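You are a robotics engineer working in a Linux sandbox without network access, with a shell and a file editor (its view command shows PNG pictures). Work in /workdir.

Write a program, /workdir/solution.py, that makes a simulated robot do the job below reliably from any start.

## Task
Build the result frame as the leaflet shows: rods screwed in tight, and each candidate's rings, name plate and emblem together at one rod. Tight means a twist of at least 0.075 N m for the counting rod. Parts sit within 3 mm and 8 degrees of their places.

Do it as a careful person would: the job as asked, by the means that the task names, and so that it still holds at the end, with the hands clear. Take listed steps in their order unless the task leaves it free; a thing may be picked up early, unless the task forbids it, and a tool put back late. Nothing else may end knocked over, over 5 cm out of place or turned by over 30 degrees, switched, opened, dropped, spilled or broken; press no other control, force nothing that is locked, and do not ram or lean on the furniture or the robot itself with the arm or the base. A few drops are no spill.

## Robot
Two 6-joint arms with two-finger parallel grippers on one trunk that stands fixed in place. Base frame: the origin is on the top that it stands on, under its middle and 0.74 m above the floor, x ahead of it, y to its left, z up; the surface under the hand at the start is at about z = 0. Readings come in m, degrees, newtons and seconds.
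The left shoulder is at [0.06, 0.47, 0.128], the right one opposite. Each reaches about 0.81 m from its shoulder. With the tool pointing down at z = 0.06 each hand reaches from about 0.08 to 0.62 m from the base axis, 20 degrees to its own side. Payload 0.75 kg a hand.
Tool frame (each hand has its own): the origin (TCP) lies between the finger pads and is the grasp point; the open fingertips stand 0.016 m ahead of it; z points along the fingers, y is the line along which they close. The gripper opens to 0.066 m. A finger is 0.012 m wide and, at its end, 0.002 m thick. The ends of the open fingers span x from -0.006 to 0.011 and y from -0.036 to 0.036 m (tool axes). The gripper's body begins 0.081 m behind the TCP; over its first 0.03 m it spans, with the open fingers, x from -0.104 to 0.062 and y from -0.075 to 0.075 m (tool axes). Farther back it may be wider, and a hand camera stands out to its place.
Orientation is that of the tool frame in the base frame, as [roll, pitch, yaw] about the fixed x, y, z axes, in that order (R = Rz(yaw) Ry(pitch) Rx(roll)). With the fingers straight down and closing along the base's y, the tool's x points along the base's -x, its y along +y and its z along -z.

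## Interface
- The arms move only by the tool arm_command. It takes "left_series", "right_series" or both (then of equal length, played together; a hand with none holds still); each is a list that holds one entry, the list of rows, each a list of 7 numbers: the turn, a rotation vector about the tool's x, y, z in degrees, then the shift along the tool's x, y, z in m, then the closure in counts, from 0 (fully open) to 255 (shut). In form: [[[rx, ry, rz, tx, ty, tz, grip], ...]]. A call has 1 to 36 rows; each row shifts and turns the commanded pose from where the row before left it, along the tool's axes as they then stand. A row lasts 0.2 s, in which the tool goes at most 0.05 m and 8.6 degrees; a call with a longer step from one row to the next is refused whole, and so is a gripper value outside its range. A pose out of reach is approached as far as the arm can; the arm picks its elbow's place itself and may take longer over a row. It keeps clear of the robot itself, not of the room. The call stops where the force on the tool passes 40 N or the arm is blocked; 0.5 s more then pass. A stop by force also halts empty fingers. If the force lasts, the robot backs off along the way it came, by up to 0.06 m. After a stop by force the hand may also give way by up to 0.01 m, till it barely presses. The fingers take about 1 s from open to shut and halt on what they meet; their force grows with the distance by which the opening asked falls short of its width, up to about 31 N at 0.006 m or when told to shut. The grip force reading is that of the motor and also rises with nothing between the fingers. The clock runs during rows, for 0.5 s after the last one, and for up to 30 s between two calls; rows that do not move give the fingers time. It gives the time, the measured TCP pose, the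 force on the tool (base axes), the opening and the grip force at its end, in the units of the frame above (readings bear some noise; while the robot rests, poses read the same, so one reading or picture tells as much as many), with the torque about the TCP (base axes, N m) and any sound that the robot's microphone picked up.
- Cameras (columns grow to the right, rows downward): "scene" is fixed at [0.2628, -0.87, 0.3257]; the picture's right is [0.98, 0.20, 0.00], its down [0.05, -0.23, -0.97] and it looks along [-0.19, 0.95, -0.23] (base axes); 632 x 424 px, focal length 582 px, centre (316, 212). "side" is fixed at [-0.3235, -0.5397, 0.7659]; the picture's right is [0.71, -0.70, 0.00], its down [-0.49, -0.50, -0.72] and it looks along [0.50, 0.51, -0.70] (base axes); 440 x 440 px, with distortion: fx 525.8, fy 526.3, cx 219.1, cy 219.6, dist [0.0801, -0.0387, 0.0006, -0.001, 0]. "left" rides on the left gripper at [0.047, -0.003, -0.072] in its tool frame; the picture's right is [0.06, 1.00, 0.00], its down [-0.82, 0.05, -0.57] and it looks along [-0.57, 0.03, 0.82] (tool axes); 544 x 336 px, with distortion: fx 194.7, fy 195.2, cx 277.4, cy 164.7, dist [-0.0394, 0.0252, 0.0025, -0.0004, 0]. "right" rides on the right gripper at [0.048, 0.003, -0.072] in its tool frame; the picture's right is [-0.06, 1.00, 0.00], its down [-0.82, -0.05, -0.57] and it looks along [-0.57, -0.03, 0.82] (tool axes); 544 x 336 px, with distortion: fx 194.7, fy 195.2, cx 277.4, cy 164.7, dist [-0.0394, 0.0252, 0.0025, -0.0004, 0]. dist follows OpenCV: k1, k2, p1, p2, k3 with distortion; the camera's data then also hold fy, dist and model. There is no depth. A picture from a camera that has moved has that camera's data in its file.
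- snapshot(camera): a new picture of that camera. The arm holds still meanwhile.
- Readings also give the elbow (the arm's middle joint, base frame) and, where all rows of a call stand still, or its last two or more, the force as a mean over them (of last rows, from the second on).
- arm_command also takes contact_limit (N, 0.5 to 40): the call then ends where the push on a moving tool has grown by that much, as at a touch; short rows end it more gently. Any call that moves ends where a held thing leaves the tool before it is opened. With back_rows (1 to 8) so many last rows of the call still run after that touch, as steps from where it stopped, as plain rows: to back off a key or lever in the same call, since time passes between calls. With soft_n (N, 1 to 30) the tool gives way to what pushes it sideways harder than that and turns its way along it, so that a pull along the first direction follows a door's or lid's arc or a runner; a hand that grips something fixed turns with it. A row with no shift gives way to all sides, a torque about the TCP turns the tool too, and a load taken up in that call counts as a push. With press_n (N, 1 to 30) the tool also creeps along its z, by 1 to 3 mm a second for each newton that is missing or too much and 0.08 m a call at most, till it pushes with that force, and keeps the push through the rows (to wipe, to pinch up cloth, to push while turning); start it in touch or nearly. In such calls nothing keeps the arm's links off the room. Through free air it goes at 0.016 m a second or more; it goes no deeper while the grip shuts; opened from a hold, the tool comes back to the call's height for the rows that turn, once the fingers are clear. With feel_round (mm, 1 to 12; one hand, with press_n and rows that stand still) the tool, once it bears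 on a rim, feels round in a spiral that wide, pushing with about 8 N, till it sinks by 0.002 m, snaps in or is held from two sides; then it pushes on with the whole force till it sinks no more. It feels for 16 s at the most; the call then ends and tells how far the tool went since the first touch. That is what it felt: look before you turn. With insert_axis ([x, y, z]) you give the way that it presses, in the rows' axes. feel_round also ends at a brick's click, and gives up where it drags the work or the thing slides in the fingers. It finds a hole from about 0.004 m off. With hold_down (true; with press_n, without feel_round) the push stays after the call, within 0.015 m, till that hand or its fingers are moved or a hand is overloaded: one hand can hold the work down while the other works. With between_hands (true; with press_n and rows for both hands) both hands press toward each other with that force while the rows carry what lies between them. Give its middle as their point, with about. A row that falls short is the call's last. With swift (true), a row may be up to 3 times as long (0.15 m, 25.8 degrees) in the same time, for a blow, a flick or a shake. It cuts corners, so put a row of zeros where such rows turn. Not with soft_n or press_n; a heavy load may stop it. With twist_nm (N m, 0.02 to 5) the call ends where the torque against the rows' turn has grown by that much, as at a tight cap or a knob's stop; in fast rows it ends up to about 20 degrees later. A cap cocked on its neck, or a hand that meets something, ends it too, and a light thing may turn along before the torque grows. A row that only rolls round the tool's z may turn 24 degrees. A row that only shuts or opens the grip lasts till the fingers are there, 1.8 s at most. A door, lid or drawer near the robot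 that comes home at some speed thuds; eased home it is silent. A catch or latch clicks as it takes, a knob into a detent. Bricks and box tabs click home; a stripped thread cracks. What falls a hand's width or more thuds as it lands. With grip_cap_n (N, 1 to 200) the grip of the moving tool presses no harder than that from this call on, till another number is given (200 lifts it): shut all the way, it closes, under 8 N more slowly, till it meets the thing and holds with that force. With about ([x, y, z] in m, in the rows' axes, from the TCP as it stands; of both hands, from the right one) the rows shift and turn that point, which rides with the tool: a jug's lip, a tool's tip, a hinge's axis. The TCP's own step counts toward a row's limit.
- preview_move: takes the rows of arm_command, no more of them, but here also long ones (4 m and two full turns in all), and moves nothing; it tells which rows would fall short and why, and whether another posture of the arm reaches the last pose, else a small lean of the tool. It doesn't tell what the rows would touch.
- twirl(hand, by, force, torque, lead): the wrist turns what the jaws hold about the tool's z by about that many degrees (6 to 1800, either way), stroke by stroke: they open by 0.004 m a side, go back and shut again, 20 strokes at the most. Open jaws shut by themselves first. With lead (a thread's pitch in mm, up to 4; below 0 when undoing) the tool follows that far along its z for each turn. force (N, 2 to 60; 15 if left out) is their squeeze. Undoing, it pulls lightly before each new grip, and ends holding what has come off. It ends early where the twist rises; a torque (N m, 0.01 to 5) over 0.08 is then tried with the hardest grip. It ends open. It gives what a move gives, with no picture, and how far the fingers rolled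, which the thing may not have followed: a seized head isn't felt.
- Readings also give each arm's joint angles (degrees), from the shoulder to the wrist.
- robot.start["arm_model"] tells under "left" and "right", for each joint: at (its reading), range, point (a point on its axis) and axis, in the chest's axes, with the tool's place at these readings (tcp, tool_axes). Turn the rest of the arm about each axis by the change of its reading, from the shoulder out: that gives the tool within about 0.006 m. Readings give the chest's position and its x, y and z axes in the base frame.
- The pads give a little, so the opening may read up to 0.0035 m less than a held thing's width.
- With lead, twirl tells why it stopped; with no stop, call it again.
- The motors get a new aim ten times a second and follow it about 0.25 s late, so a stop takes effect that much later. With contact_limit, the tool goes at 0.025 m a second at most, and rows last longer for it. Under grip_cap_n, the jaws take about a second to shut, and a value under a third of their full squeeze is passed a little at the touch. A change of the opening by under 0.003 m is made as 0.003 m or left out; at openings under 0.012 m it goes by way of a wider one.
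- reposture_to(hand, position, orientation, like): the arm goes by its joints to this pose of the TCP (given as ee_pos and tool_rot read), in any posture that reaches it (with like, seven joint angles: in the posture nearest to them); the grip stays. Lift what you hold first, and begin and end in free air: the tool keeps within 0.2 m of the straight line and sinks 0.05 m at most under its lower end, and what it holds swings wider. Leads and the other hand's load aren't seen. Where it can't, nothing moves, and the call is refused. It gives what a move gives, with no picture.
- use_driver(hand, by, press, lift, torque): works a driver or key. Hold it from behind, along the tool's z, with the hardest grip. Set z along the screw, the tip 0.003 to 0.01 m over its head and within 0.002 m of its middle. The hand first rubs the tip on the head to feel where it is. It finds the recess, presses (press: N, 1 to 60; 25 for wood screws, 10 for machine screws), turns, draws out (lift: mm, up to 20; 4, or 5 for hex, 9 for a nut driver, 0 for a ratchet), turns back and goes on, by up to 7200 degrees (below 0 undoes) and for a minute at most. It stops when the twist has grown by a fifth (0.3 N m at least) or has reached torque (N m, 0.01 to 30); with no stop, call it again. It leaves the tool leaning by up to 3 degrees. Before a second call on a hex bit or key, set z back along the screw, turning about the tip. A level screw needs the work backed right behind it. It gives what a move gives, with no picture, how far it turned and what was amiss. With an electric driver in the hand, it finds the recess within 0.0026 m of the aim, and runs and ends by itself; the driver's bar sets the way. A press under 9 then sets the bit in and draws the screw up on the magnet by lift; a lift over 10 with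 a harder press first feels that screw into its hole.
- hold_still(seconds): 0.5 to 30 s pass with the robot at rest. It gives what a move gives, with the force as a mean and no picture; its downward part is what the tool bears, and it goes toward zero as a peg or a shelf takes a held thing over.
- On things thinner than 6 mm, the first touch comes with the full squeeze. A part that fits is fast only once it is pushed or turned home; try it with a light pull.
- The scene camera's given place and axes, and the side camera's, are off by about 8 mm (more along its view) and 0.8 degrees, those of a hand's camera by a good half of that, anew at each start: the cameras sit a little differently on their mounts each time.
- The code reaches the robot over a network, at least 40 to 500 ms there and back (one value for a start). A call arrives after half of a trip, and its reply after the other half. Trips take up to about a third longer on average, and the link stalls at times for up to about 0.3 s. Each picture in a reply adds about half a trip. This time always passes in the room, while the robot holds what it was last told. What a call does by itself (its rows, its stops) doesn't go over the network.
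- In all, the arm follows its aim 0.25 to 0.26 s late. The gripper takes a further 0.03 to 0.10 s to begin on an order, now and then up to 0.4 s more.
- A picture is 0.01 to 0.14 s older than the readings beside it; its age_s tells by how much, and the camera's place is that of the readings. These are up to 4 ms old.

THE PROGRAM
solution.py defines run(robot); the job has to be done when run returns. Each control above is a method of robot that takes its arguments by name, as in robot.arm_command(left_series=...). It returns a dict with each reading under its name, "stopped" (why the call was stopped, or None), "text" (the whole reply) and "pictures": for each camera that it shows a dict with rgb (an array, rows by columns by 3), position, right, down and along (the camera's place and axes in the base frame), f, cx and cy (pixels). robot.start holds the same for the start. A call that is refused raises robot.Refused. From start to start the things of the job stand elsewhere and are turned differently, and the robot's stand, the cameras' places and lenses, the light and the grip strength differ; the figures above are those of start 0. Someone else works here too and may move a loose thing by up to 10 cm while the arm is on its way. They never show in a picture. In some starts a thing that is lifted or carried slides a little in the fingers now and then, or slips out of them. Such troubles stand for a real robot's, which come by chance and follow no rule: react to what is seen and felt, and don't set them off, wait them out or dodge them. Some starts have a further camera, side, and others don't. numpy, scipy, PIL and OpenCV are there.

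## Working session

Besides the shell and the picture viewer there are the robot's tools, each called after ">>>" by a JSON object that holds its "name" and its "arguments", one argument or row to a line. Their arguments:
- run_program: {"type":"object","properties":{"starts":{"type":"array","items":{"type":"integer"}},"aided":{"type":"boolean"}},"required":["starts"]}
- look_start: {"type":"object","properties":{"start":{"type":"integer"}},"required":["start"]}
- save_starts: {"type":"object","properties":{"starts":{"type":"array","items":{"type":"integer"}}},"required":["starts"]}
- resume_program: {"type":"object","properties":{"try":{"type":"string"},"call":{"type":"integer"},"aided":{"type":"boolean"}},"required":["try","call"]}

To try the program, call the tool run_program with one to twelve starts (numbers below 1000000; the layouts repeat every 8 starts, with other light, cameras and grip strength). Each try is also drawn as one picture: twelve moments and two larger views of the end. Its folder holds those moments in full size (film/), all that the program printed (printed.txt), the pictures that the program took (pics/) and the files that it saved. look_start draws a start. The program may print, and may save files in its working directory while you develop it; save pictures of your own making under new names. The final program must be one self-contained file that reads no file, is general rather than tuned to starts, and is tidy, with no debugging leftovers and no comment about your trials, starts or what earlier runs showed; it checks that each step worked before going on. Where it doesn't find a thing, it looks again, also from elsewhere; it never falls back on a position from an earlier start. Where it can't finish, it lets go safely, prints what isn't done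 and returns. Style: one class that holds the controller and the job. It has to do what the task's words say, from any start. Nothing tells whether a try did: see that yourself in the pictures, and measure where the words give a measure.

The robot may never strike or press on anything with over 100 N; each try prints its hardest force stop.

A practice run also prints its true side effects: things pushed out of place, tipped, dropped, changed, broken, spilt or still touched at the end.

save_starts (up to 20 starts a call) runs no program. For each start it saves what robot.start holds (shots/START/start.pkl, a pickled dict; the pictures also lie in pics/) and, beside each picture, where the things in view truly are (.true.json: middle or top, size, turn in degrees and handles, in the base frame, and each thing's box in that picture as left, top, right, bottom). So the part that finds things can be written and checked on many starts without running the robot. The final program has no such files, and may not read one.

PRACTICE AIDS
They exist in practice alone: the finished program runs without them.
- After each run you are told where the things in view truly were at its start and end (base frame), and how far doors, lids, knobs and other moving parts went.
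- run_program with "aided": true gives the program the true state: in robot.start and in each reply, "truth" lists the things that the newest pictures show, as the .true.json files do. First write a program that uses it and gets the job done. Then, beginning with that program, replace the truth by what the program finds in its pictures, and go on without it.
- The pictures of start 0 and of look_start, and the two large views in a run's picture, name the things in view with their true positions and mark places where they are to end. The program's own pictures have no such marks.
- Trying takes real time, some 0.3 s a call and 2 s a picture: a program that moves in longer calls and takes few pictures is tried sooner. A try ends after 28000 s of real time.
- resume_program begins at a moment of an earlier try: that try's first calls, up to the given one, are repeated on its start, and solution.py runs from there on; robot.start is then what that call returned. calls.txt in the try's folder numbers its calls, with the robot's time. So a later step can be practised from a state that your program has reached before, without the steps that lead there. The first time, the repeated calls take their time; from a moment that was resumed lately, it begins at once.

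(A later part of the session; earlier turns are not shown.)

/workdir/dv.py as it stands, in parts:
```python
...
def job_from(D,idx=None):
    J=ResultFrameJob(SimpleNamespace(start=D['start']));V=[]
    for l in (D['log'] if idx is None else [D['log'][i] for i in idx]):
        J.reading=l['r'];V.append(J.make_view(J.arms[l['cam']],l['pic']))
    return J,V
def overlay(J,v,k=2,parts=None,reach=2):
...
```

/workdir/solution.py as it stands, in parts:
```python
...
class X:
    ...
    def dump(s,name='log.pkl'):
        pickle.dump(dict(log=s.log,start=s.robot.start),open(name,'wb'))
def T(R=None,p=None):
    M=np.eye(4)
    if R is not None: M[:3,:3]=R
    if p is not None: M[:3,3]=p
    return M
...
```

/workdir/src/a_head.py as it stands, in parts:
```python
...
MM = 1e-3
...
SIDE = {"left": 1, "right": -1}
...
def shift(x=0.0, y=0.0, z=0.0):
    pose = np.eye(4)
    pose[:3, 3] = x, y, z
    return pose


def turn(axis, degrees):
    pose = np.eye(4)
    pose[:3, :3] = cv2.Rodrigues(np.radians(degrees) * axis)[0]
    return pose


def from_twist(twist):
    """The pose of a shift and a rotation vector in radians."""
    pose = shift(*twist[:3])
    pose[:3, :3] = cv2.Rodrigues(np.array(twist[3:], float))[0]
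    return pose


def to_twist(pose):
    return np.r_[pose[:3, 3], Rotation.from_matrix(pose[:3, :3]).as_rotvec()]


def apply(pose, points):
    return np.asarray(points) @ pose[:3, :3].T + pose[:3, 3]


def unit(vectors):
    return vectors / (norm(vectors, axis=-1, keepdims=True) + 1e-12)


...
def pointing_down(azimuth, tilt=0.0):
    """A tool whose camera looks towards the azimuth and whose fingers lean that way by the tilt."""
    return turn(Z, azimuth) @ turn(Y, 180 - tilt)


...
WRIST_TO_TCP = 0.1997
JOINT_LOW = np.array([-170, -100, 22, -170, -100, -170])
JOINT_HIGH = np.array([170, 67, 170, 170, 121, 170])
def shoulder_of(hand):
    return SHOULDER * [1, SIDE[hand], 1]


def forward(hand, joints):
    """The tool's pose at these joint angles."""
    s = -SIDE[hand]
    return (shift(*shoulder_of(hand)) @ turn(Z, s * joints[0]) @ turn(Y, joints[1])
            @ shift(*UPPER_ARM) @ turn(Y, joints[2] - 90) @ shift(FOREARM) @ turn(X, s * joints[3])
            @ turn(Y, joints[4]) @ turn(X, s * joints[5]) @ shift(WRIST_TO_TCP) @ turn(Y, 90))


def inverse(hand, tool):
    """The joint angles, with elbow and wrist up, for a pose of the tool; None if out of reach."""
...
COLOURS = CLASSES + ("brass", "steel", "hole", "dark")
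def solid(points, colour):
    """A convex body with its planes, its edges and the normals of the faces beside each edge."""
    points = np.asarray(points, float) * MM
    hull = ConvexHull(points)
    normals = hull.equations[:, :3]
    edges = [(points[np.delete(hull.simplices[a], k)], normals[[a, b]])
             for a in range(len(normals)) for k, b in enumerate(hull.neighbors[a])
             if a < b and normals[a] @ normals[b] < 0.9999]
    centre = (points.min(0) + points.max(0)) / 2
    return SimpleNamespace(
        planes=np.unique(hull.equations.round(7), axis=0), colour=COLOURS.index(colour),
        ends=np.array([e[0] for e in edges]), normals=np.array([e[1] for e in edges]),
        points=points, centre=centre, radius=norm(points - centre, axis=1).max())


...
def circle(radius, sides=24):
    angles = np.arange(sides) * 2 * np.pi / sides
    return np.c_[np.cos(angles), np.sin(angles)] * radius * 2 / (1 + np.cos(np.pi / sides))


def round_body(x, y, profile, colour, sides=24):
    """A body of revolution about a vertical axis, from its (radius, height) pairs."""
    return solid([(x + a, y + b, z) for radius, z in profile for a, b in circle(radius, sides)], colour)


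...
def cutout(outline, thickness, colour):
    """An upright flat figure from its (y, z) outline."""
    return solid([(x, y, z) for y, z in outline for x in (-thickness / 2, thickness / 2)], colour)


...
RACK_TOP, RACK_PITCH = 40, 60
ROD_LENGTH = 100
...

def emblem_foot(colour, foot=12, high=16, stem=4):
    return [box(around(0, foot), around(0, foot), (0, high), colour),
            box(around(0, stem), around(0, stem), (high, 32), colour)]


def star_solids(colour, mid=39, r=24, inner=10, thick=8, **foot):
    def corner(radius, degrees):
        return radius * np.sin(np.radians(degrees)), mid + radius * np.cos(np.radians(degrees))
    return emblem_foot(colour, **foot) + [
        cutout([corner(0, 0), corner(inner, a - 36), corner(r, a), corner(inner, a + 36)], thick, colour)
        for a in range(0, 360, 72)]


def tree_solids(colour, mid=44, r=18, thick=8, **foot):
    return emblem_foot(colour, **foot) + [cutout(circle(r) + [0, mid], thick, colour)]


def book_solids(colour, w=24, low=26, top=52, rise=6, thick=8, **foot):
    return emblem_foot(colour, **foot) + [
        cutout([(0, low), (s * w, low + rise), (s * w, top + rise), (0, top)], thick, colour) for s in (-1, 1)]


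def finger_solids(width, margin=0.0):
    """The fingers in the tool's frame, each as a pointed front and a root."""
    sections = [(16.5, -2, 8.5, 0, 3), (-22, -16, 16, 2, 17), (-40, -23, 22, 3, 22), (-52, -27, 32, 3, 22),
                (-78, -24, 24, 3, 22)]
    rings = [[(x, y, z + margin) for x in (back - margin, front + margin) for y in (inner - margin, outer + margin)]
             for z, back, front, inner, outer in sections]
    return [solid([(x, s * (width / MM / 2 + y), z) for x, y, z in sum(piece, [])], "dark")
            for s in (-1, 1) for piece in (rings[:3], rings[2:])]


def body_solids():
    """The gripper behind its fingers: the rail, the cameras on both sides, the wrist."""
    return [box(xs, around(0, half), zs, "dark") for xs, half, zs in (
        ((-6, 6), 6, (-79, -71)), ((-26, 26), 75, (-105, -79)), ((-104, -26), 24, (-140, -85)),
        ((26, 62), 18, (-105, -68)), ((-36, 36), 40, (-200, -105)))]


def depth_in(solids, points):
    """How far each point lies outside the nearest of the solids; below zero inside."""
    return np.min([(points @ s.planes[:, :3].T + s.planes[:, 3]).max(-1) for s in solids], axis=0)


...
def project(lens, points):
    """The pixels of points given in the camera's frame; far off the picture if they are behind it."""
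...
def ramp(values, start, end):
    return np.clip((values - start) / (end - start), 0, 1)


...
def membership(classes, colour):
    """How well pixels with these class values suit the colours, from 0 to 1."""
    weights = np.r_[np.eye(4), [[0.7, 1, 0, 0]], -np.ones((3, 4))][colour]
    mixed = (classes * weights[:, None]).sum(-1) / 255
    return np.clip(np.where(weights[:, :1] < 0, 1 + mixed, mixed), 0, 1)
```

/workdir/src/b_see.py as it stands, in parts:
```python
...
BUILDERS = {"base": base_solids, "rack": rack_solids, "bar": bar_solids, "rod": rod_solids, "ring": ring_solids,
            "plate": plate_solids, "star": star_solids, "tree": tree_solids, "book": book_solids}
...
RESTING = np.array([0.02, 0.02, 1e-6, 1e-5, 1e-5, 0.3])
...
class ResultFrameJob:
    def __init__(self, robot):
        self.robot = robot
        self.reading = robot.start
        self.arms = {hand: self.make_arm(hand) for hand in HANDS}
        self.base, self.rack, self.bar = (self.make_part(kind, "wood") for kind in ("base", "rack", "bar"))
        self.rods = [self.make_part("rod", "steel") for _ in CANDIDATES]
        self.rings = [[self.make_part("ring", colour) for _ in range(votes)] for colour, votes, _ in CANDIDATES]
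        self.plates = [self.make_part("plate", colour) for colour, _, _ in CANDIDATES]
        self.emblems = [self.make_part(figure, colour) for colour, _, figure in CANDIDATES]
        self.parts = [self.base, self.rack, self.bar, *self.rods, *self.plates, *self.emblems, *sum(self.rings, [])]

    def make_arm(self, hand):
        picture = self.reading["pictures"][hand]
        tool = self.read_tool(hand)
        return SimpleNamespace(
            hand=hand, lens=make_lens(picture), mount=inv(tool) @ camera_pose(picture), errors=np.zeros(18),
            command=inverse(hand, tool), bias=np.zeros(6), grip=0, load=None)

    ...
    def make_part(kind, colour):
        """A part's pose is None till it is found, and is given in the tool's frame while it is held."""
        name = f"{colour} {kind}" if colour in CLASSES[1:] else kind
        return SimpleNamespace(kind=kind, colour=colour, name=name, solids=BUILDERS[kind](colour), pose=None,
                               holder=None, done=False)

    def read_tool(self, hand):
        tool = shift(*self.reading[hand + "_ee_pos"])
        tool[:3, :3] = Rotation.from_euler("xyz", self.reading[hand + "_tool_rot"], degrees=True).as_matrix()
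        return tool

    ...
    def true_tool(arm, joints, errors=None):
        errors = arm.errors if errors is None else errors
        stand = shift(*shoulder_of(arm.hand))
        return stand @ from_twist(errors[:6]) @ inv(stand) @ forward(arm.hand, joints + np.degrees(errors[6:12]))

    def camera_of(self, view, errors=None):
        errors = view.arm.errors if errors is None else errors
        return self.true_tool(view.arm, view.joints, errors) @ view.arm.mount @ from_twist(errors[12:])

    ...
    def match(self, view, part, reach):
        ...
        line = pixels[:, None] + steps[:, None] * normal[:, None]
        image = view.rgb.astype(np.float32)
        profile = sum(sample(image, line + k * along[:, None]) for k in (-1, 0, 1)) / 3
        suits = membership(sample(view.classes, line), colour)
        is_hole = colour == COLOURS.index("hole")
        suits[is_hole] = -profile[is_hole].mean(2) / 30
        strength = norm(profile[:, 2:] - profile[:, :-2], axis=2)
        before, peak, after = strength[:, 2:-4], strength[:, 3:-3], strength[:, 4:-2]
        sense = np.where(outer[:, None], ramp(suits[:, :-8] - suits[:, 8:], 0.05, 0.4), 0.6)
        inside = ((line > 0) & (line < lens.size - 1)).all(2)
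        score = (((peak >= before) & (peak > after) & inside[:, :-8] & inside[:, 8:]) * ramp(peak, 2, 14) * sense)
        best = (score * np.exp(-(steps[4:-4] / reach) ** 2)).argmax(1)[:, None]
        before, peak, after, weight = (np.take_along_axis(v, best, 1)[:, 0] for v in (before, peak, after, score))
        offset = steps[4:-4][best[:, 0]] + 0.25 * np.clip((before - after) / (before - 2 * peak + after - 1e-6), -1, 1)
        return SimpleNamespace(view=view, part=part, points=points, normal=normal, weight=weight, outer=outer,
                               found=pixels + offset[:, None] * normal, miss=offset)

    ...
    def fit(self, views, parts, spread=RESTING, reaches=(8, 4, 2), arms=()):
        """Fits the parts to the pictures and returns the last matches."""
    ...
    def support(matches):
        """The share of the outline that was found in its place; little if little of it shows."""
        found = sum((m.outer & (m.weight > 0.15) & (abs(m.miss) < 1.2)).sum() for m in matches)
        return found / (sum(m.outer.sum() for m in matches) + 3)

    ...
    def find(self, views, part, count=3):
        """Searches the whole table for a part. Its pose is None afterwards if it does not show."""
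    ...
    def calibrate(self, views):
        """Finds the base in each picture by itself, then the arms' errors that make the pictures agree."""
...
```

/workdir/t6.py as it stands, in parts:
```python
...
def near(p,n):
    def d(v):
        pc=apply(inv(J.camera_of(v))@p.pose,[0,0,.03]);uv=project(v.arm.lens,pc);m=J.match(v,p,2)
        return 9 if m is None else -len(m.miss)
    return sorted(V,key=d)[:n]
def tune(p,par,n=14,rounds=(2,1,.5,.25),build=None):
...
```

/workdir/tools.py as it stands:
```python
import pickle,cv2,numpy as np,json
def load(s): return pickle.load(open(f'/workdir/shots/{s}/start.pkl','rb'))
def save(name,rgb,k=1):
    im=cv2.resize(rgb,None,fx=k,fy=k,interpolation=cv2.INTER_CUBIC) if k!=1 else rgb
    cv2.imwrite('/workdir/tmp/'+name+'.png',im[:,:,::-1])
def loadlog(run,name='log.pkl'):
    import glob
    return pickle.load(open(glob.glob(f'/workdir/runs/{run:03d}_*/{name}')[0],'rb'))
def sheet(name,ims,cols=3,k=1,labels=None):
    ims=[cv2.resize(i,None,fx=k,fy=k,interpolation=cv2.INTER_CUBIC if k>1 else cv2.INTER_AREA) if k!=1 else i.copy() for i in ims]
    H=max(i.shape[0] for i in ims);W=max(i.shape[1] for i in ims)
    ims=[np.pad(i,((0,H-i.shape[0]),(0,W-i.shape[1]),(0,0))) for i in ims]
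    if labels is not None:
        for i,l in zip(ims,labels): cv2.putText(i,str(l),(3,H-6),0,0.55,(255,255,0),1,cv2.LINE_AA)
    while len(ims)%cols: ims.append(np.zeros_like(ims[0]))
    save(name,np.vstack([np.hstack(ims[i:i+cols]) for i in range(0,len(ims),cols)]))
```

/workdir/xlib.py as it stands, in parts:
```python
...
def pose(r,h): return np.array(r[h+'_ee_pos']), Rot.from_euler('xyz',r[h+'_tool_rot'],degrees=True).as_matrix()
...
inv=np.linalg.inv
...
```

View /workdir/tmp/a.png

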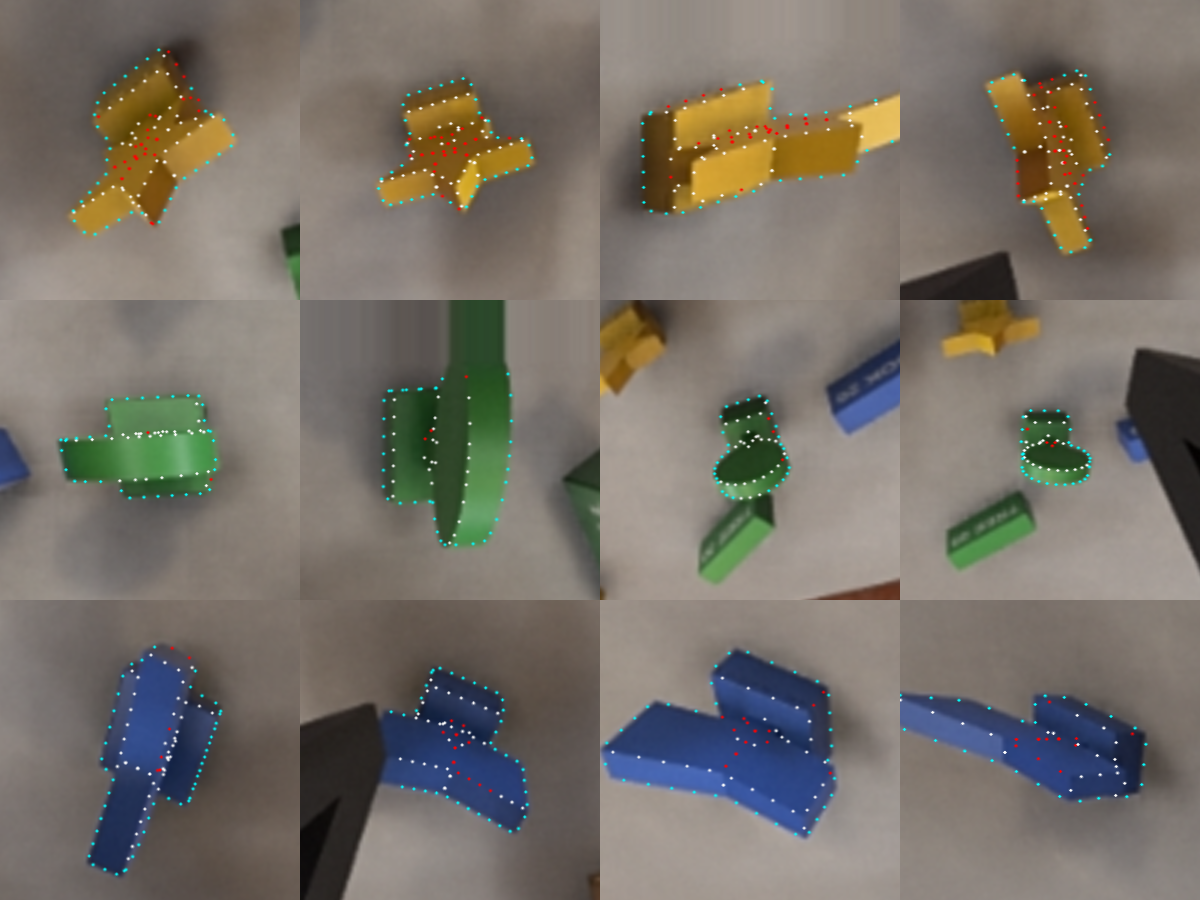

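```bash
cd /workdir && python - <<'E'
s=open('src/a_head.py').read()
s=s.replace("foot=12, high=16, stem=4","foot=12, high=18, stem=4").replace("inner=10, thick","inner=10.6, thick").replace("mid=44, r=18,","mid=44.8, r=17.2,")
s=s.replace("w=24, low=26, top=52, rise=6, thick=8","w=21.5, w2=24, low=22, top=49, rise=7, rise2=7, thick=8").replace("(s * w, low + rise), (s * w, top + rise)","(s * w2, low + rise2), (s * w, top + rise)")
s=s.replace("weights = np.r_[np.eye(4), [[0.7, 1, 0, 0]], -np.ones((3, 4))][colour]","weights = np.r_[[[1, 0, 0, 0], [0.45, 1, 0, 0], [0, 0, 1, 0], [0, 0, 0, 1], [0.7, 1, 0, 0]], -np.ones((3, 4))][colour]")
open('src/a_head.py','w').write(s)
E
cat > t7.py <<'E'
from t6 import *
tune(J.emblems[2],dict(w=21.5,w2=24,low=22,top=49,rise=7,rise2=7))
tune(J.rack,dict(w=30,l=90),rounds=(1,.5,.25));tune(J.bar,dict(w=16,l=110,peg=4),rounds=(1,.5,.25))
tune(J.rings[0][0],dict(r=21,bore=6.6),rounds=(.5,.25,.1));tune(J.rings[1][0],dict(r=21,bore=6.6),rounds=(.5,.25,.1))
tune(J.base,dict(rim_x=10.5,rim_y=31.5,wall=2.3),rounds=(.5,.25))
for k,r in enumerate(J.rods):
    r.pose=J.rack.pose@shift(0,(1-k)*.06,.024)
for k,r in enumerate(J.rods):
    M=J.fit(V[:28],[r],np.array([.003,.003,.01,.02,.02,1e-5]),(4,3,2));print((to_twist(inv(J.rack.pose)@r.pose)*1e3).round(1),J.support(M))
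tune(J.rods[0],dict(r=6,top=4.7,ch=2),rounds=(.5,.25))
out=[]
for v in near(J.rods[1],4):
    uv=project(v.arm.lens,apply(inv(J.camera_of(v))@J.rods[1].pose,[0,0,.07]));out.append(cv2.getRectSubPix(overlay(J,v,3,J.rods+[J.rack],2),(700,420),tuple(uv*3)))
sheet('a',out,2)
E
time python t7.py
```

```text
blue book {'w': 21.5, 'w2': 21.5, 'low': 23.25, 'top': 49, 'rise': 7, 'rise2': 5.25} 0.511
rack {'w': 29.75, 'l': 90} 0.616
bar {'w': 15.75, 'l': 110, 'peg': 3.75} 0.606
yellow ring {'r': 20.4, 'bore': 6.35} 0.706
green ring {'r': 20.85, 'bore': 6.6} 0.607
base {'rim_x': 10.5, 'rim_y': 31.5, 'wall': 2.3} 0.436
[-0.2 59.6 21.7 -5.5 -1.1 -0. ] 0.16666666666666666
[-0.2  0.2 21.7  0.3 -2.2 -0. ] 0.32142857142857145
[ -0.5 -60.2  23.7  -0.7  -1.5  -0. ] 0.3798449612403101
rod {'r': 6, 'top': 4.7, 'ch': 1.25} 0.23
real	0m6.571s
user	0m6.471s
sys	0m0.116s
```

View /workdir/tmp/a.png

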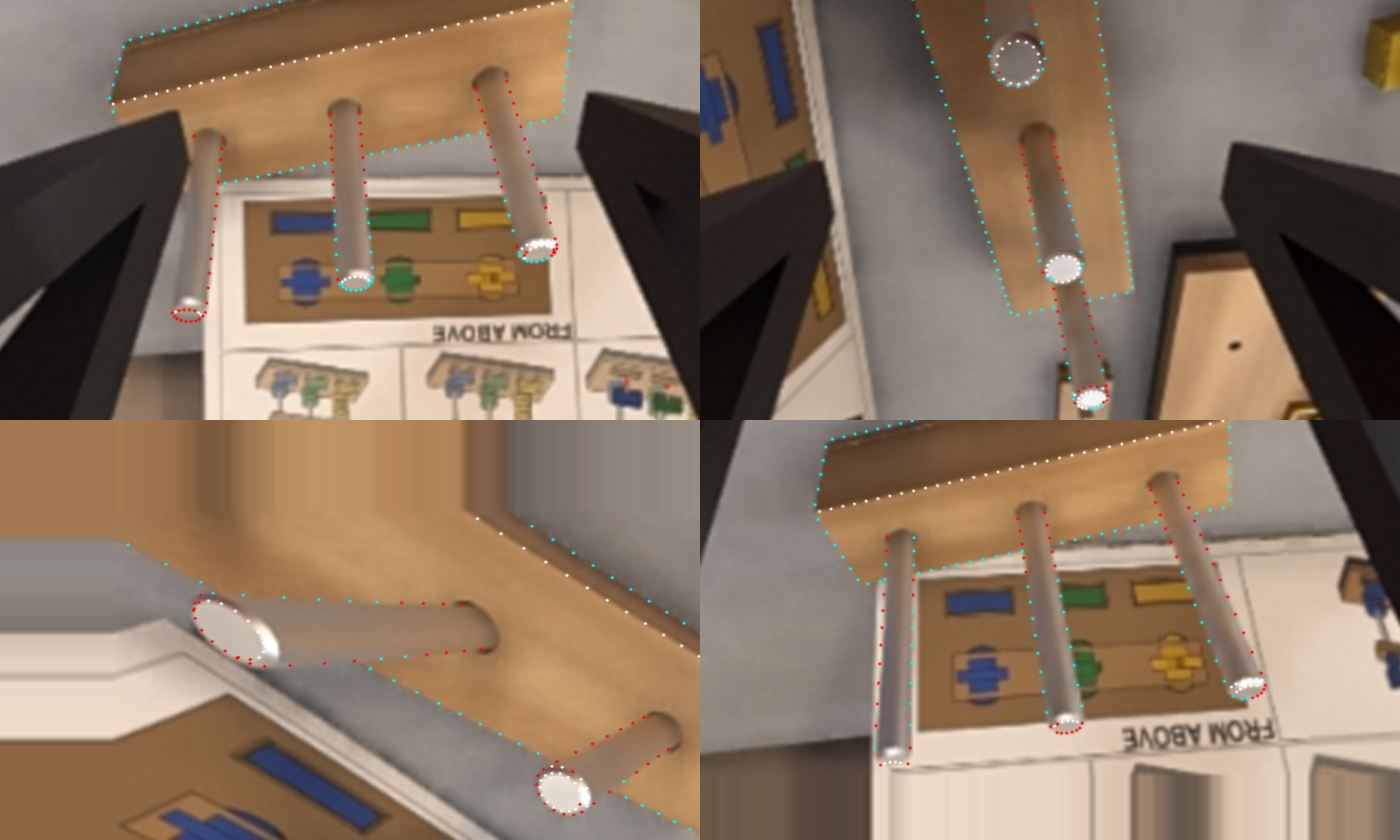

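```bash
cd /workdir
python - <<'E'
s=open('src/a_head.py').read()
a=s.index('def book_solids');b=s.index('def finger_solids')
s=s[:a]+'''def book_solids(colour):
    return emblem_foot(colour) + [
        cutout([(0, 23), (s * 21.5, 28.5), (s * 21.5, 56), (0, 49)], 8, colour) for s in (-1, 1)]


'''+s[b:]
s=s.replace("points=points, centre=centre,","points=points, faces=points[hull.simplices], centre=centre,")
s=s.replace("def depth_in(",'''def surface_points(solids, spacing=0.008):
    """Points spread over the faces of the solids, their corners among them."""
    points = []
    for face in np.concatenate([s.faces for s in solids]):
        steps = np.linspace(0, 1, int(norm(face - np.roll(face, 1, 0), axis=1).max() / spacing * 1.5) + 2)
        a, b = (v.ravel() for v in np.meshgrid(steps, steps))
        points.append((np.c_[a, b, 1 - a - b] @ face)[a + b < 1.001])
    points = np.concatenate(points)
    spread = points[np.unique(np.round(points / spacing), axis=0, return_index=True)[1]]
    return np.concatenate([spread] + [s.points for s in solids])


def depth_in(''')
s=s.replace("def body_solids():",'''def room_solids():
    """What the hands keep away from: the mast, the arms' feet, and the back of the table with the leaflet."""
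    solids = [round_body(0, 0, [(58, 0), (58, 45)], "dark", 12),
              solid([(x + a, b, z) for x, z in ((0, 0), (-30, 600)) for a, b in circle(42, 12)], "dark"),
              solid([(x, y, z) for x, z in ((415, 0), (470, 400), (700, 0), (700, 400)) for y in (-300, 300)], "dark")]
    for y in (-470, 470):
        solids += [round_body(60, y, [(104, 0), (104, 20)], "dark", 8), round_body(60, y, [(72, 0), (72, 170)], "dark", 12)]
    return solids


def body_solids():''')
open('src/a_head.py','w').write(s)
s=open('src/b_see.py').read()
s=s.replace("sense = np.where(outer[:, None], ramp(suits[:, :-8] - suits[:, 8:], 0.05, 0.4), 0.6)","""contrasting = outer & (colour != COLOURS.index("steel"))
        sense = np.where(contrasting[:, None], ramp(suits[:, :-8] - suits[:, 8:], 0.05, 0.4), 0.6)""")
s=s.replace("command=inverse(hand, tool), bias=np.zeros(6), grip=0, load=None)","command=inverse(hand, tool), slack=np.zeros(6), grip=0, load=None)")
s=s.replace('''        return SimpleNamespace(kind=kind, colour=colour, name=name, solids=BUILDERS[kind](colour), pose=None,
                               holder=None, done=False)''','''        solids = BUILDERS[kind](colour)
        return SimpleNamespace(kind=kind, colour=colour, name=name, solids=solids, points=surface_points(solids),
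                               pose=None, holder=None, done=False)''')
s=s.replace("        self.base, self.rack, self.bar = (","        self.room = room_solids()\n        self.body_points, self.finger_points = surface_points(body_solids()), surface_points(finger_solids(0), 0.006)\n        self.base, self.rack, self.bar = (")
open('src/b_see.py','w').write(s)
E
cat > src/c_move.py <<'E'

    # ------------------------------------------------------------ moving

    def joints(self, arm):
        return inverse(arm.hand, self.read_tool(arm.hand))

    def tool(self, arm):
        return self.true_tool(arm, self.joints(arm))

    def width(self, arm):
        return self.reading[arm.hand + "_width"]

    @staticmethod
    def solve(arm, tool):
        """The joint readings at which the tool truly has this pose; None if the arm cannot take it."""
        stand = shift(*shoulder_of(arm.hand))
        joints = inverse(arm.hand, stand @ inv(from_twist(arm.errors[:6])) @ inv(stand) @ tool)
        if joints is None:
            return None
        joints = joints - np.degrees(arm.errors[6:12])
        return joints if ((JOINT_LOW <= joints) & (joints <= JOINT_HIGH)).all() else None

    def send(self, arm, rows, **options):
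        """Plays rows, and tells whether they ran to their end."""
        for start in range(0, len(rows), 36):
            part = [[*map(float, row), arm.grip] for row in rows[start:start + 36]]
            self.reading = self.robot.arm_command(**{arm.hand + "_series": [part]}, **options)
            if self.reading["stopped"]:
                self.forget_command(arm)
                return False
        return True

    def forget_command(self, arm):
        arm.command, arm.slack = self.joints(arm), np.zeros(6)

    def play(self, arm, path, speed=0.035, **options):
        """Moves through a list of joint angles. Each joint's aim leads it by what its friction takes."""
        last, aims = self.joints(arm), [arm.command]
        for joints in path:
            reach = norm(apply(forward(arm.hand, joints), [0, 0, -WRIST_TO_TCP])[:2] - shoulder_of(arm.hand)[:2])
            lead = np.sign(joints - last) * np.array([0.2, 0.1 + 1.1 * reach, 0.35, 0.1, 0.1, 0.2])
            lead = np.where(abs(joints - last) > 0.02, lead, arm.slack)
            aims.append(aims[-1] + joints - last + lead - arm.slack)
            last, arm.slack = joints, lead
        aims = np.array(aims)
        fine = np.concatenate([np.linspace(a, b, int(abs(b - a).max() / 3) + 1, endpoint=False)
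                               for a, b in zip(aims, aims[1:])] + [aims[-1:]])
        steps = self.rows_between(arm, fine)
        length = np.r_[0, np.cumsum(np.maximum(norm(steps[:, 3:], axis=1) / speed, norm(steps[:, :3], axis=1) / 6.5))]
        phase = np.linspace(0, 1, int(length[-1] * 1.25) + 2)
        along = (phase - 0.2 * np.sin(2 * np.pi * phase) / (2 * np.pi)) * length[-1]
        arm.command = aims[-1]
        return self.send(arm, self.rows_between(arm, np.array([np.interp(along, length, q) for q in fine.T]).T), **options)

    @staticmethod
    def rows_between(arm, path):
        poses = [forward(arm.hand, joints) for joints in path]
        steps = np.array([to_twist(inv(a) @ b) for a, b in zip(poses, poses[1:])])
        return np.c_[np.degrees(steps[:, 3:]), steps[:, :3]]

    def straight(self, arm, start, goal):
        """Joint angles along the straight way between two poses, as far as it is within reach."""
        twist = to_twist(inv(start) @ goal)
        path = []
        for part in np.linspace(0, 1, int(norm(twist[:3]) / 0.012 + norm(twist[3:]) / 0.15) + 2)[1:]:
            joints = self.solve(arm, start @ from_twist(twist * part))
            if joints is None:
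                break
            path.append(joints)
        return path

    def move(self, arm, goal, point=(0, 0, 0), speed=0.02, **options):
        """A straight move that ends with a point of the tool in its place. The wrist's joints stick and
        slip, so small corrections are left to the first three joints."""
        path, now = self.straight(arm, self.tool(arm), goal), self.joints(arm)
        if not path:
            return False
        still = (abs(path[-1] - now) < 0.6) & (np.arange(6) >= 3)
        for i, joints in enumerate(path):
            wanted, joints = apply(self.true_tool(arm, joints), point), np.where(still, now, joints)
            at = apply(self.true_tool(arm, joints), point)
            slope = np.array([apply(self.true_tool(arm, joints + 0.01 * e), point) - at for e in np.eye(6)[:3]]).T / 0.01
            path[i] = joints + np.r_[np.linalg.solve(slope, wanted - at), 0, 0, 0]
        return self.play(arm, path, speed, **options)

    def offset(self, arm, goal, point=(0, 0, 0)):
        return apply(self.tool(arm), point) - apply(goal, point)

    def settle(self, arm, goal, point=(0, 0, 0), within=0.001, tries=6):
        """Corrects till a point of the tool is in its place, and tells whether it got there."""
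        for attempt in range(tries + 1):
            off, angle = self.offset(arm, goal, point), np.degrees(norm(to_twist(inv(goal) @ self.tool(arm))[3:]))
            if norm(off[:2]) < within and abs(off[2]) < max(within, 0.001) and angle < 1.2:
                return True
            if attempt == tries or not self.move(arm, goal, point):
                return False

    def set_grip(self, arm, width, **options):
        arm.grip = int(np.clip(round(255 * (1 - width / 0.066)), 0, 255))
        self.send(arm, np.zeros((1, 6)), **options)
        return self.width(arm)

    def hand_points(self, width, load=None):
        """Points on the gripper at this opening, and on what it holds, in the tool's frame."""
        fingers = self.finger_points + np.sign(self.finger_points[:, 1:2] + 1e-9) * Y * width / 2
        tips = self.finger_points[:, 1] == 0
        points = [self.body_points, fingers, fingers[tips] * [1, -1, 1]]
        return np.concatenate(points + ([apply(load.pose, load.points)] if load else []))

    def clearance(self, points, without=(), limit=0.03):
        """How far these points are from the table, the room and the parts that are not held."""
        least = min(limit, points[:, 2].min())
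        bodies = [(part.pose, part.solids) for part in self.parts
                  if part.pose is not None and part.holder is None and not any(part is other for other in without)]
        low, high = points.min(0), points.max(0)
        for pose, solids in bodies + [(np.eye(4), self.room)]:
            for s in solids:
                centre = apply(pose, s.centre)
                if norm(centre - np.clip(centre, low, high)) < s.radius + least:
                    near = points[((points - centre) ** 2).sum(1) < (s.radius + least) ** 2]
                    if len(near):
                        least = min(least, depth_in([s], apply(inv(pose), near)).min())
        return least

    def climb(self, arm, pose, height):
        """Joint angles from a pose up to a height. Where the arm is too short, the tool leans outwards."""
        outwards = np.cross(unit((pose[:3, 3] - shoulder_of(arm.hand)) * [1, 1, 0]), Z)
        path, lean = [], 0
        for z in np.linspace(pose[2, 3], max(height, pose[2, 3]), int(max(height - pose[2, 3], 0) / 0.02) + 2):
            while True:
                joints = self.solve(arm, shift(*pose[:2, 3], z) @ turn(outwards, lean) @ shift(*-pose[:3, 3]) @ pose)
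                if joints is not None and (joints[2] > 30 or z - pose[2, 3] < 0.03):
                    break
                lean += 4
                if lean > 40:
                    return None
            path.append(joints)
        return path

    def travel(self, arm, goal):
        """Up, across and down to a pose, as low as leaves the hand and its load well clear of everything."""
        start, points = self.tool(arm), self.hand_points(self.width(arm), arm.load)
        hub = self.solve(arm, shift(0.25, 0.24 * SIDE[arm.hand], 0.28) @ pointing_down(0))
        best, best_room = None, 0.0
        lowest = min(start[2, 3], goal[2, 3])
        for height, detour in [(h, d) for d in (False, True) for h in np.arange(lowest, 0.34, 0.025)]:
            up, down = self.climb(arm, start, height), self.climb(arm, goal, height)
            if up is None or down is None:
                continue
            stops = [up[-1], np.r_[hub[:5], (up[-1][5] + down[-1][5]) / 2], down[-1]] if detour else [up[-1], down[-1]]
            across = [q for a, b in zip(stops, stops[1:])
                      for q in np.linspace(a, b, int((abs(b - a) / [3, 3, 3, 6, 6, 10]).max()) + 2)]
            room = 0.02
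            for joints in across:
                room = min(room, self.clearance(apply(self.true_tool(arm, joints), points), limit=0.02))
                if room <= best_room:
                    break
            else:
                best, best_room = up[1:] + across[1:] + down[-2::-1], room
                if room >= 0.02:
                    break
        return best is not None and self.play(arm, best)

    def look(self, arm):
        return self.make_view(arm, self.robot.snapshot(camera=arm.hand)["pictures"][arm.hand])

    def park(self, arm):
        return self.travel(arm, shift(0.28, 0.42 * SIDE[arm.hand], 0.26) @ pointing_down(0))

    def survey(self, arm, stations):
        """Pictures from stations given for the right hand as x, y, z, azimuth and tilt."""
        views, s = [], -SIDE[arm.hand]
        for x, y, z, azimuth, tilt in stations:
            if self.travel(arm, shift(x, s * y, z) @ pointing_down(s * azimuth, tilt)):
                views.append(self.look(arm))
        return views
E
cat > src/d_job.py <<'E'

    # ------------------------------------------------------------ the steps

    def take_stock(self):
        stations = [(.25, -.22, .25, 0, 4), (.20, -.20, .25, 0, -12), (.15, -.22, .25, 0, -28), (.18, -.14, .25, 90, -15),
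                    (.20, -.04, .20, 170, -8), (.19, 0, .18, 90, 20), (.17, -.03, .18, 20, -5)]
        views = []
        self.park(self.arms["right"])
        for arm in self.arms.values():
            views += self.survey(arm, stations)
            if arm.hand == "left":
                self.park(arm)
        if not self.calibrate(views):
            return False
        loose = [part for part in self.parts if part.pose is None and part.kind != "rod"]
        for part in loose:
            self.find(views, part)
        self.fit(views, [part for part in self.parts if part.pose is not None], RESTING, (3, 2), list(self.arms.values()))
        for k, rod in enumerate(self.rods):
            rod.pose = self.rack.pose @ shift(0, (1 - k) * RACK_PITCH * MM, (122 - ROD_LENGTH) * MM)
        return True
E
cat > devrun.py <<'E'

# ======== dev harness
import pickle,time,traceback
np.set_printoptions(precision=2,suppress=True,linewidth=200)
LOG=[];TRACE=[];T0=time.process_time()
def note(*a):
    print(*a,file=open('notes.txt','a'))
def state(J):
    return dict(parts=[(p.pose,p.holder and p.holder.hand,p.done) for p in J.parts],arms={h:(a.errors,a.lens.white) for h,a in J.arms.items()})
class Dev(ResultFrameJob):
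    tag=''
    def make_view(s,arm,pic):
        LOG.append(dict(tag=s.tag,cam=arm.hand,pic={**pic,'rgb':cv2.imencode('.png',pic['rgb'])[1]},r={k:v for k,v in s.reading.items() if k not in('pictures','text')},state=state(s)))
        return super().make_view(arm,pic)
    def extra(s,cam):
        p=s.robot.snapshot(camera=cam)['pictures'][cam];cv2.imwrite(f'x{len(LOG):03d}_{s.tag}_{cam}.png',p['rgb'][:,:,::-1])
    def show(s,tag,arm,goal=None,point=(0,0,0)):
        r=s.reading;h=arm.hand;T=s.tool(arm)
        note(tag,r['time'],'off' if goal is not None else 'at',(s.offset(arm,goal,point) if goal is not None else T[:3,3])*1e3,'lean',(np.degrees(T[:2,2])),'F',r[h+'_wrist_force'],'M',r[h+'_moment'],'w',r[h+'_width'],r[h+'_grasp_force'],r['stopped'] or '')
    def said(s):
        note('   TEXT',' | '.join(l for l in s.reading['text'].split('\n') if not l.startswith(('left_','right_','chest','time'))))
def devwrap(robot,f):
    J=Dev(robot)
    try: f(J)
    except Exception: note(traceback.format_exc());print(traceback.format_exc()[-600:])
    note('cpu',round(time.process_time()-T0,1),'sim',J.reading['time'])
    pickle.dump(dict(log=LOG,start=robot.start,end=state(J)),open('log.pkl','wb'))
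E
cat > mk.sh <<'E'
#!/bin/sh
cd /workdir && cat src/[a-d]_*.py devrun.py $1 > solution.py && python -c "import ast;ast.parse(open('solution.py').read())"
E
chmod +x mk.sh
cat > x1.py <<'E'
def exp(J):
    J.take_stock();note('missing',[p.name for p in J.parts if p.pose is None],J.reading['time'])
    a=J.arms['right'];L=J.arms['left'];rod=J.rods[0]
    G=shift(0,0,(ROD_LENGTH-45)*MM)@pointing_down(90)
    pick=rod.pose@G;up=shift(0,0,.085)@pick
    J.set_grip(a,.034);note(J.travel(a,up));J.show('up',a,up)
    v=J.look(a);p0=J.rack.pose;M=J.fit([v],[J.rack]);note('rack',to_twist(inv(p0)@J.rack.pose)*1e3,J.support(M))
    for i in range(4): J.move(a,up);J.show('settle',a,up)
    J.move(a,pick);J.show('down',a,pick)
    for i in range(4): J.move(a,pick);J.show('settle',a,pick)
    J.look(a);J.set_grip(a,0);J.show('shut',a,pick);J.look(a)
    rod.pose,rod.holder,a.load=inv(J.tool(a))@rod.pose,a,rod
    up=shift(0,0,.06)@pick;J.move(a,up);J.show('lift',a,up);J.look(a)
    hole=J.base.pose@shift(.02,0,.03);hov=hole@shift(0,0,.04)@inv(rod.pose)
    note(J.travel(a,hov));J.show('hover',a,hov);J.look(a)
    side=shift(*apply(hole,[0,.12,.11]))@pointing_down(-90,45)
    note(J.travel(L,side));J.look(L);J.extra('scene')
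    side=shift(*apply(hole,[-.01,.10,.06]))@pointing_down(-80,65)
    note(J.move(L,side));J.look(L)
    tip=rod.pose[:3,3]
    for i in range(6): J.move(a,hov,tip);J.show('settle',a,hov,tip)
    J.look(L)
def run(robot): devwrap(robot,exp)
E
./mk.sh x1.py; python - <<'E'
from dv import *
D=pickle.load(open(f'runs/006_start0/log.pkl','rb'));t=time.time();J,V=job_from(D);print(time.time()-t,len(J.body_points),len(J.finger_points))
J.reading=D['start']
class R:
    def arm_command(s,**k):
        r=np.array(list(k.values())[0][0]);print(len(r),norm(r[:,:3],axis=1).max().round(1),norm(r[:,3:6],axis=1).max().round(3));return D['start']
J.robot=R();t=time.time()
print(J.park(J.arms['right']),J.travel(J.arms['left'],shift(.2,.04,.2)@pointing_down(-170,-8)),J.move(J.arms['left'],shift(0,0,-.05)@J.tool(J.arms['left'])),time.time()-t)
E
```

```text
0.22495150566101074 1401 712
9 0.3 0.032
36 6.2 0.022
4 0.2 0.023
4 0.9 0.017
True True True 0.08926200866699219
```

>>> {"name": "run_program", "arguments": {
  "starts": [0,3]
}}

```text
start 0: the program ran to its end; ended at 102 s after 61 calls; force stops 0; side effects: rf rod0 is still touched; picture: runs/007_start0/film.png
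truly, at the start (base frame, m): frame base middle [0.18, 0.013, 0.019], turned -89.0 degrees; vote ring middle [0.306, 0.227, 0.008], turned -76.0 degrees; vote ring middle [0.306, 0.299, 0.008], turned -100.0 degrees; vote ring middle [0.26, 0.369, 0.008], turned -105.0 degrees; vote ring middle [0.313, 0.455, 0.008], turned -73.0 degrees; vote ring middle [0.061, 0.147, 0.008], turned -91.0 degrees; name plate middle [-0.007, -0.097, 0.015], turned -74.0 degrees; star emblem middle [0.154, -0.224, 0.032], turned -78.0 degrees; vote ring middle [0.187, 0.228, 0.008], turned -57.0 degrees; vote ring middle [0.173, 0.385, 0.008], turned -88.0 degrees; vote ring middle [0.019, 0.228, 0.008], turned -87.0 degrees; name plate middle [0.025, -0.231, 0.015], turned -56.0 degrees; tree emblem middle [0.087, -0.261, 0.031], turned -91.0 degrees; vote ring middle [0.026, 0.294, 0.008], turned -114.0 degrees; vote ring middle [0.108, 0.31, 0.008], turned -80.0 degrees; name plate middle [0.094, -0.331, 0.015], turned -73.0 degrees
truly, at the end (base frame, m): frame base middle [0.18, 0.013, 0.019], turned -89.0 degrees; vote ring middle [0.306, 0.227, 0.008], turned -76.0 degrees; vote ring middle [0.306, 0.299, 0.008], turned -100.0 degrees; vote ring middle [0.26, 0.369, 0.008], turned -105.0 degrees; vote ring middle [0.313, 0.455, 0.008], turned -73.0 degrees; vote ring middle [0.061, 0.147, 0.008], turned -91.0 degrees; name plate middle [-0.007, -0.097, 0.015], turned -74.0 degrees; star emblem middle [0.154, -0.224, 0.032], turned -78.0 degrees; vote ring middle [0.187, 0.228, 0.008], turned -57.0 degrees; vote ring middle [0.173, 0.385, 0.008], turned -88.0 degrees; vote ring middle [0.019, 0.228, 0.008], turned -87.0 degrees; name plate middle [0.025, -0.231, 0.015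], turned -56.0 degrees; tree emblem middle [0.087, -0.261, 0.031], turned -91.0 degrees; vote ring middle [0.026, 0.294, 0.008], turned -114.0 degrees; vote ring middle [0.108, 0.31, 0.008], turned -80.0 degrees; name plate middle [0.094, -0.331, 0.015], turned -73.0 degrees

start 3: the program ran to its end; ended at 102 s after 61 calls; force stops 0; side effects: rf rod0 is still touched; picture: runs/007_start3/film.png
truly, at the start (base frame, m): frame base middle [0.151, 0.031, 0.019], turned -83.0 degrees; vote ring middle [0.273, 0.214, 0.008], turned -107.0 degrees; vote ring middle [0.303, 0.297, 0.008], turned -77.0 degrees; vote ring middle [0.319, 0.367, 0.008], turned -86.0 degrees; vote ring middle [0.259, 0.473, 0.008], turned -100.0 degrees; vote ring middle [0.176, 0.217, 0.008], turned -80.0 degrees; name plate middle [0.04, -0.189, 0.015], turned -126.0 degrees; star emblem middle [0.106, -0.205, 0.032], turned -103.0 degrees; vote ring middle [0.225, 0.295, 0.008], turned -118.0 degrees; vote ring middle [0.217, 0.386, 0.008], turned -78.0 degrees; vote ring middle [0.03, 0.092, 0.008], turned -55.0 degrees; name plate middle [0.051, -0.282, 0.015], turned -53.0 degrees; tree emblem middle [0.16, -0.25, 0.031], turned -121.0 degrees; vote ring middle [-0.005, 0.171, 0.008], turned -87.0 degrees; vote ring middle [-0.001, 0.28, 0.008], turned -113.0 degrees; name plate middle [-0.011, -0.261, 0.015], turned -86.0 degrees
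truly, at the end (base frame, m): frame base middle [0.151, 0.031, 0.019], turned -83.0 degrees; vote ring middle [0.273, 0.214, 0.008], turned -107.0 degrees; vote ring middle [0.303, 0.297, 0.008], turned -77.0 degrees; vote ring middle [0.319, 0.367, 0.008], turned -86.0 degrees; vote ring middle [0.259, 0.473, 0.008], turned -100.0 degrees; vote ring middle [0.176, 0.217, 0.008], turned -80.0 degrees; name plate middle [0.04, -0.189, 0.015], turned -126.0 degrees; star emblem middle [0.106, -0.205, 0.032], turned -103.0 degrees; vote ring middle [0.225, 0.295, 0.008], turned -118.0 degrees; vote ring middle [0.217, 0.386, 0.008], turned -78.0 degrees; vote ring middle [0.03, 0.092, 0.008], turned -55.0 degrees; name plate middle [0.051, -0.282, 0.015], turned -53.0 degrees; tree emblem middle [0.16, -0.25, 0.031], turned -121.0 degrees; vote ring middle [-0.005, 0.171, 0.008], turned -87.0 degrees; vote ring middle [-0.001, 0.28, 0.008], turned -113.0 degrees; name plate middle [-0.011, -0.261, 0.015], turned -86.0 degrees
```

```bash
cd /workdir
cat >> dv.py <<'E'
def replay(run,s):
    """returns J, log; view(J,l) restores the state of that moment and gives the view"""
    D=pickle.load(open(f'/workdir/runs/{run:03d}_start{s}/log.pkl','rb'));J=ResultFrameJob(SimpleNamespace(start=D['start']));J.D=D
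    for l in D['log']: l['pic']['rgb']=cv2.imdecode(l['pic']['rgb'],1)
    return J,D['log']
def restore(J,st):
    for h,(e,w) in st['arms'].items(): J.arms[h].errors,J.arms[h].lens.white,J.arms[h].load=e,w,None
    for p,(pose,h,done) in zip(J.parts,st['parts']):
        p.pose,p.holder,p.done=pose,h and J.arms[h],done
        if h: J.arms[h].load=p
def view(J,l):
    restore(J,l['state']);J.reading=l['r'];return J.make_view(J.arms[l['cam']],l['pic'])
E
cut -c1-170 runs/007_start0/notes.txt; cut -c1-110 runs/007_start3/notes.txt; python - <<'E'
from dv import *
J,L=replay(7,0);print(len(L))
sheet('a',[overlay(J,view(J,l),2)[:520,200:900] for l in L[14:22]][1:]+[cv2.imread(glob.glob('runs/007_start0/x*png')[0])[:,:,::-1]],3,.8)
E
```

```text
missing ['yellow star'] 52.6
True
up 74.8 off [-1.15  2.04  1.64] lean [0.04 0.76] F [4.4, 8.1, 1.0] M [-0.01, 0.06, -0.15] w 0.0339 0.2 
rack [-0.25 -0.71 -0.   -0.    0.   -3.17] 0.9454545454545454
settle 75.9 off [-0.52  0.16 -1.89] lean [-0.02  0.66] F [0.7, 3.3, 2.5] M [-0.06, 0.03, -0.08] w 0.0339 0.0 
settle 76.7 off [-0.78 -1.41  1.12] lean [-0.35  0.12] F [-5.7, -5.8, -2.7] M [0.06, -0.05, 0.05] w 0.0339 0.2 
settle 77.6 off [-0.17 -0.52  0.11] lean [-0.44  0.  ] F [-5.5, -6.2, -2.0] M [-0.03, 0.01, 0.02] w 0.0339 0.1 
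settle 78.5 off [-0.05 -0.22  0.04] lean [-0.45  0.1 ] F [-3.7, -5.4, -1.8] M [-0.08, 0.02, 0.05] w 0.0339 0.0 
down 80.3 off [1.32 1.65 1.43] lean [-0.38  0.19] F [0.5, 0.4, 1.8] M [-0.08, -0.01, 0.01] w 0.0339 0.1 
settle 81.2 off [ 0.32  0.25 -1.49] lean [-0.45  0.07] F [4.3, 6.0, -0.4] M [-0.08, 0.06, -0.09] w 0.0339 0.1 
settle 82.0 off [ 0.01 -0.24 -0.59] lean [-0.45  0.07] F [5.3, 5.9, -1.3] M [0.07, -0.06, -0.08] w 0.0339 0.0 
settle 82.9 off [0.65 0.53 1.46] lean [-0.2   0.41] F [2.1, 2.9, -3.0] M [-0.09, 0.01, 0.07] w 0.0339 0.0 
settle 83.7 off [-0.   -0.33  0.21] lean [-0.45  0.07] F [0.8, 0.1, 3.3] M [-0.05, 0.03, -0.08] w 0.0339 0.1 
shut 85.2 off [-0.39 -0.94 -1.39] lean [-0.44  0.06] F [2.6, 1.8, 2.4] M [-0.01, 0.04, -0.08] w 0.0105 31.2 
lift 87.2 off [-0.74 -1.03 -1.29] lean [-0.55 -0.06] F [1.3, 0.0, -3.3] M [0.09, 0.02, -0.05] w 0.0105 31.0 
True
hover 89.7 off [ 0.24 -0.04 -1.07] lean [-0.29 -0.43] F [-3.0, -11.4, -1.3] M [-0.03, 0.03, 0.06] w 0.0105 30.8 
True
True
settle 97.8 off [1.78 0.66 0.51] lean [ 0.01 -0.15] F [1.4, 1.7, -4.2] M [0.05, 0.01, 0.09] w 0.0105 31.2 
settle 98.7 off [-0.29 -0.35 -1.21] lean [ 0.   -0.27] F [3.5, 12.1, 0.0] M [-0.11, 0.06, 0.08] w 0.0105 30.8 
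settle 99.5 off [-1.1  -0.54  0.2 ] lean [-0.11 -0.36] F [-0.2, -1.3, -4.6] M [0.03, -0.11, 0.05] w 0.0105 31.2 
settle 100.4 off [-0.97  0.74  0.94] lean [-0.11 -0.17] F [-2.5, -10.4, -2.4] M [0.01, -0.08, 0.09] w 0.0105 30.9 
settle 101.3 off [ 0.35  0.55 -1.26] lean [-0.1  -0.17] F [0.6, 4.4, 1.5] M [-0.03, 0.08, 0.02] w 0.0105 31.0 
settle 102.1 off [-0.18 -0.44 -0.28] lean [-0.11 -0.27] F [3.7, 11.0, 1.3] M [-0.06, 0.06, 0.01] w 0.0105 30.5 
cpu 17.8 sim 102.1
missing [] 51.6
True
up 73.6 off [-3.25 -0.47  0.83] lean [-0.34  0.84] F [3.5, 5.5, 1.5] M [-0.02, 0.09, -0.07] w 0.0341 0.0 
rack [ 0.31 -0.05  0.    0.    0.    5.73] 0.9473684210526315
settle 74.6 off [ 0.33 -1.34 -0.82] lean [0.33 0.1 ] F [-4.5, -4.9, -2.5] M [0.07, 0.02, -0.08] w 0.0341 0.1 
settle 75.5 off [ 0.15  0.04 -0.62] lean [0.33 0.1 ] F [-4.3, -4.7, -2.2] M [0.08, -0.06, -0.02] w 0.0341 0.0 
settle 76.3 off [0.35 0.35 0.38] lean [0.35 0.2 ] F [1.1, 1.2, -2.8] M [-0.02, 0.08, -0.09] w 0.0341 0.0 
settle 77.2 off [-0.25  0.55  1.27] lean [0.5  0.48] F [4.1, 3.7, -0.3] M [0.1, -0.07, -0.01] w 0.0341 0.2 
down 79.0 off [-0.21  0.74  0.58] lean [-0.01 -0.21] F [0.9, 1.1, 2.8] M [-0.05, 0.1, 0.07] w 0.0341 0.1 
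settle 79.9 off [ 0.2   0.23 -1.11] lean [-0.01 -0.21] F [-0.1, 1.0, 3.0] M [-0.03, 0.1, -0.08] w 0.0341 0.0 
settle 80.7 off [-0.82 -0.96 -1.51] lean [-0.16 -0.49] F [2.0, 3.9, -2.9] M [0.08, -0.02, -0.1] w 0.0341 0.1 
settle 81.8 off [ 0.68 -0.24  1.29] lean [ 0.01 -0.1 ] F [0.3, 2.2, -3.5] M [-0.07, 0.04, -0.05] w 0.0341 0.1 
settle 82.6 off [0.91 1.52 1.07] lean [0.24 0.05] F [-1.8, -4.3, -0.3] M [-0.07, 0.06, 0.0] w 0.0341 0.1 
shut 84.0 off [0.31 1.33 0.19] lean [ 0.01 -0.11] F [-3.0, -4.2, 1.3] M [0.06, -0.11, 0.08] w 0.0105 32.9 
lift 85.9 off [-0.61 -1.06 -0.85] lean [-0.11 -0.23] F [-0.8, 0.8, -4.3] M [0.02, -0.11, 0.0] w 0.0105 33.3 
True
hover 89.0 off [ 0.13 -1.06 -4.53] lean [ 0.31 -0.93] F [-2.0, -11.7, -2.6] M [0.08, 0.02, 0.08] w 0.0105 33.0
True
True
settle 97.2 off [ 1.65 -0.51 -1.33] lean [ 0.59 -0.78] F [0.8, -0.4, -5.2] M [0.1, 0.09, 0.09] w 0.0105 33.1 
settle 98.1 off [-1.39  1.39  0.86] lean [0.02 0.03] F [2.0, 14.3, 1.6] M [-0.08, -0.06, 0.03] w 0.0105 33.1 
settle 98.9 off [ 0.85  0.27 -0.34] lean [-0.02  0.23] F [2.2, 14.8, 1.2] M [-0.1, -0.04, -0.02] w 0.0105 32.4
settle 99.7 off [ 0.83 -0.34 -0.34] lean [-0.02  0.22] F [3.8, 14.1, 0.3] M [-0.11, -0.01, 0.08] w 0.0105 32.9
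settle 100.6 off [ 0.49 -2.04  2.19] lean [-0.14 -0.21] F [-1.7, -11.0, -3.0] M [0.08, -0.07, -0.08] w 0.0105 
settle 101.4 off [-0.55 -0.03 -0.51] lean [-0.12 -0.31] F [-3.5, -11.6, -1.8] M [-0.01, -0.07, -0.04] w 0.0105
cpu 18.4 sim 101.4
22
```

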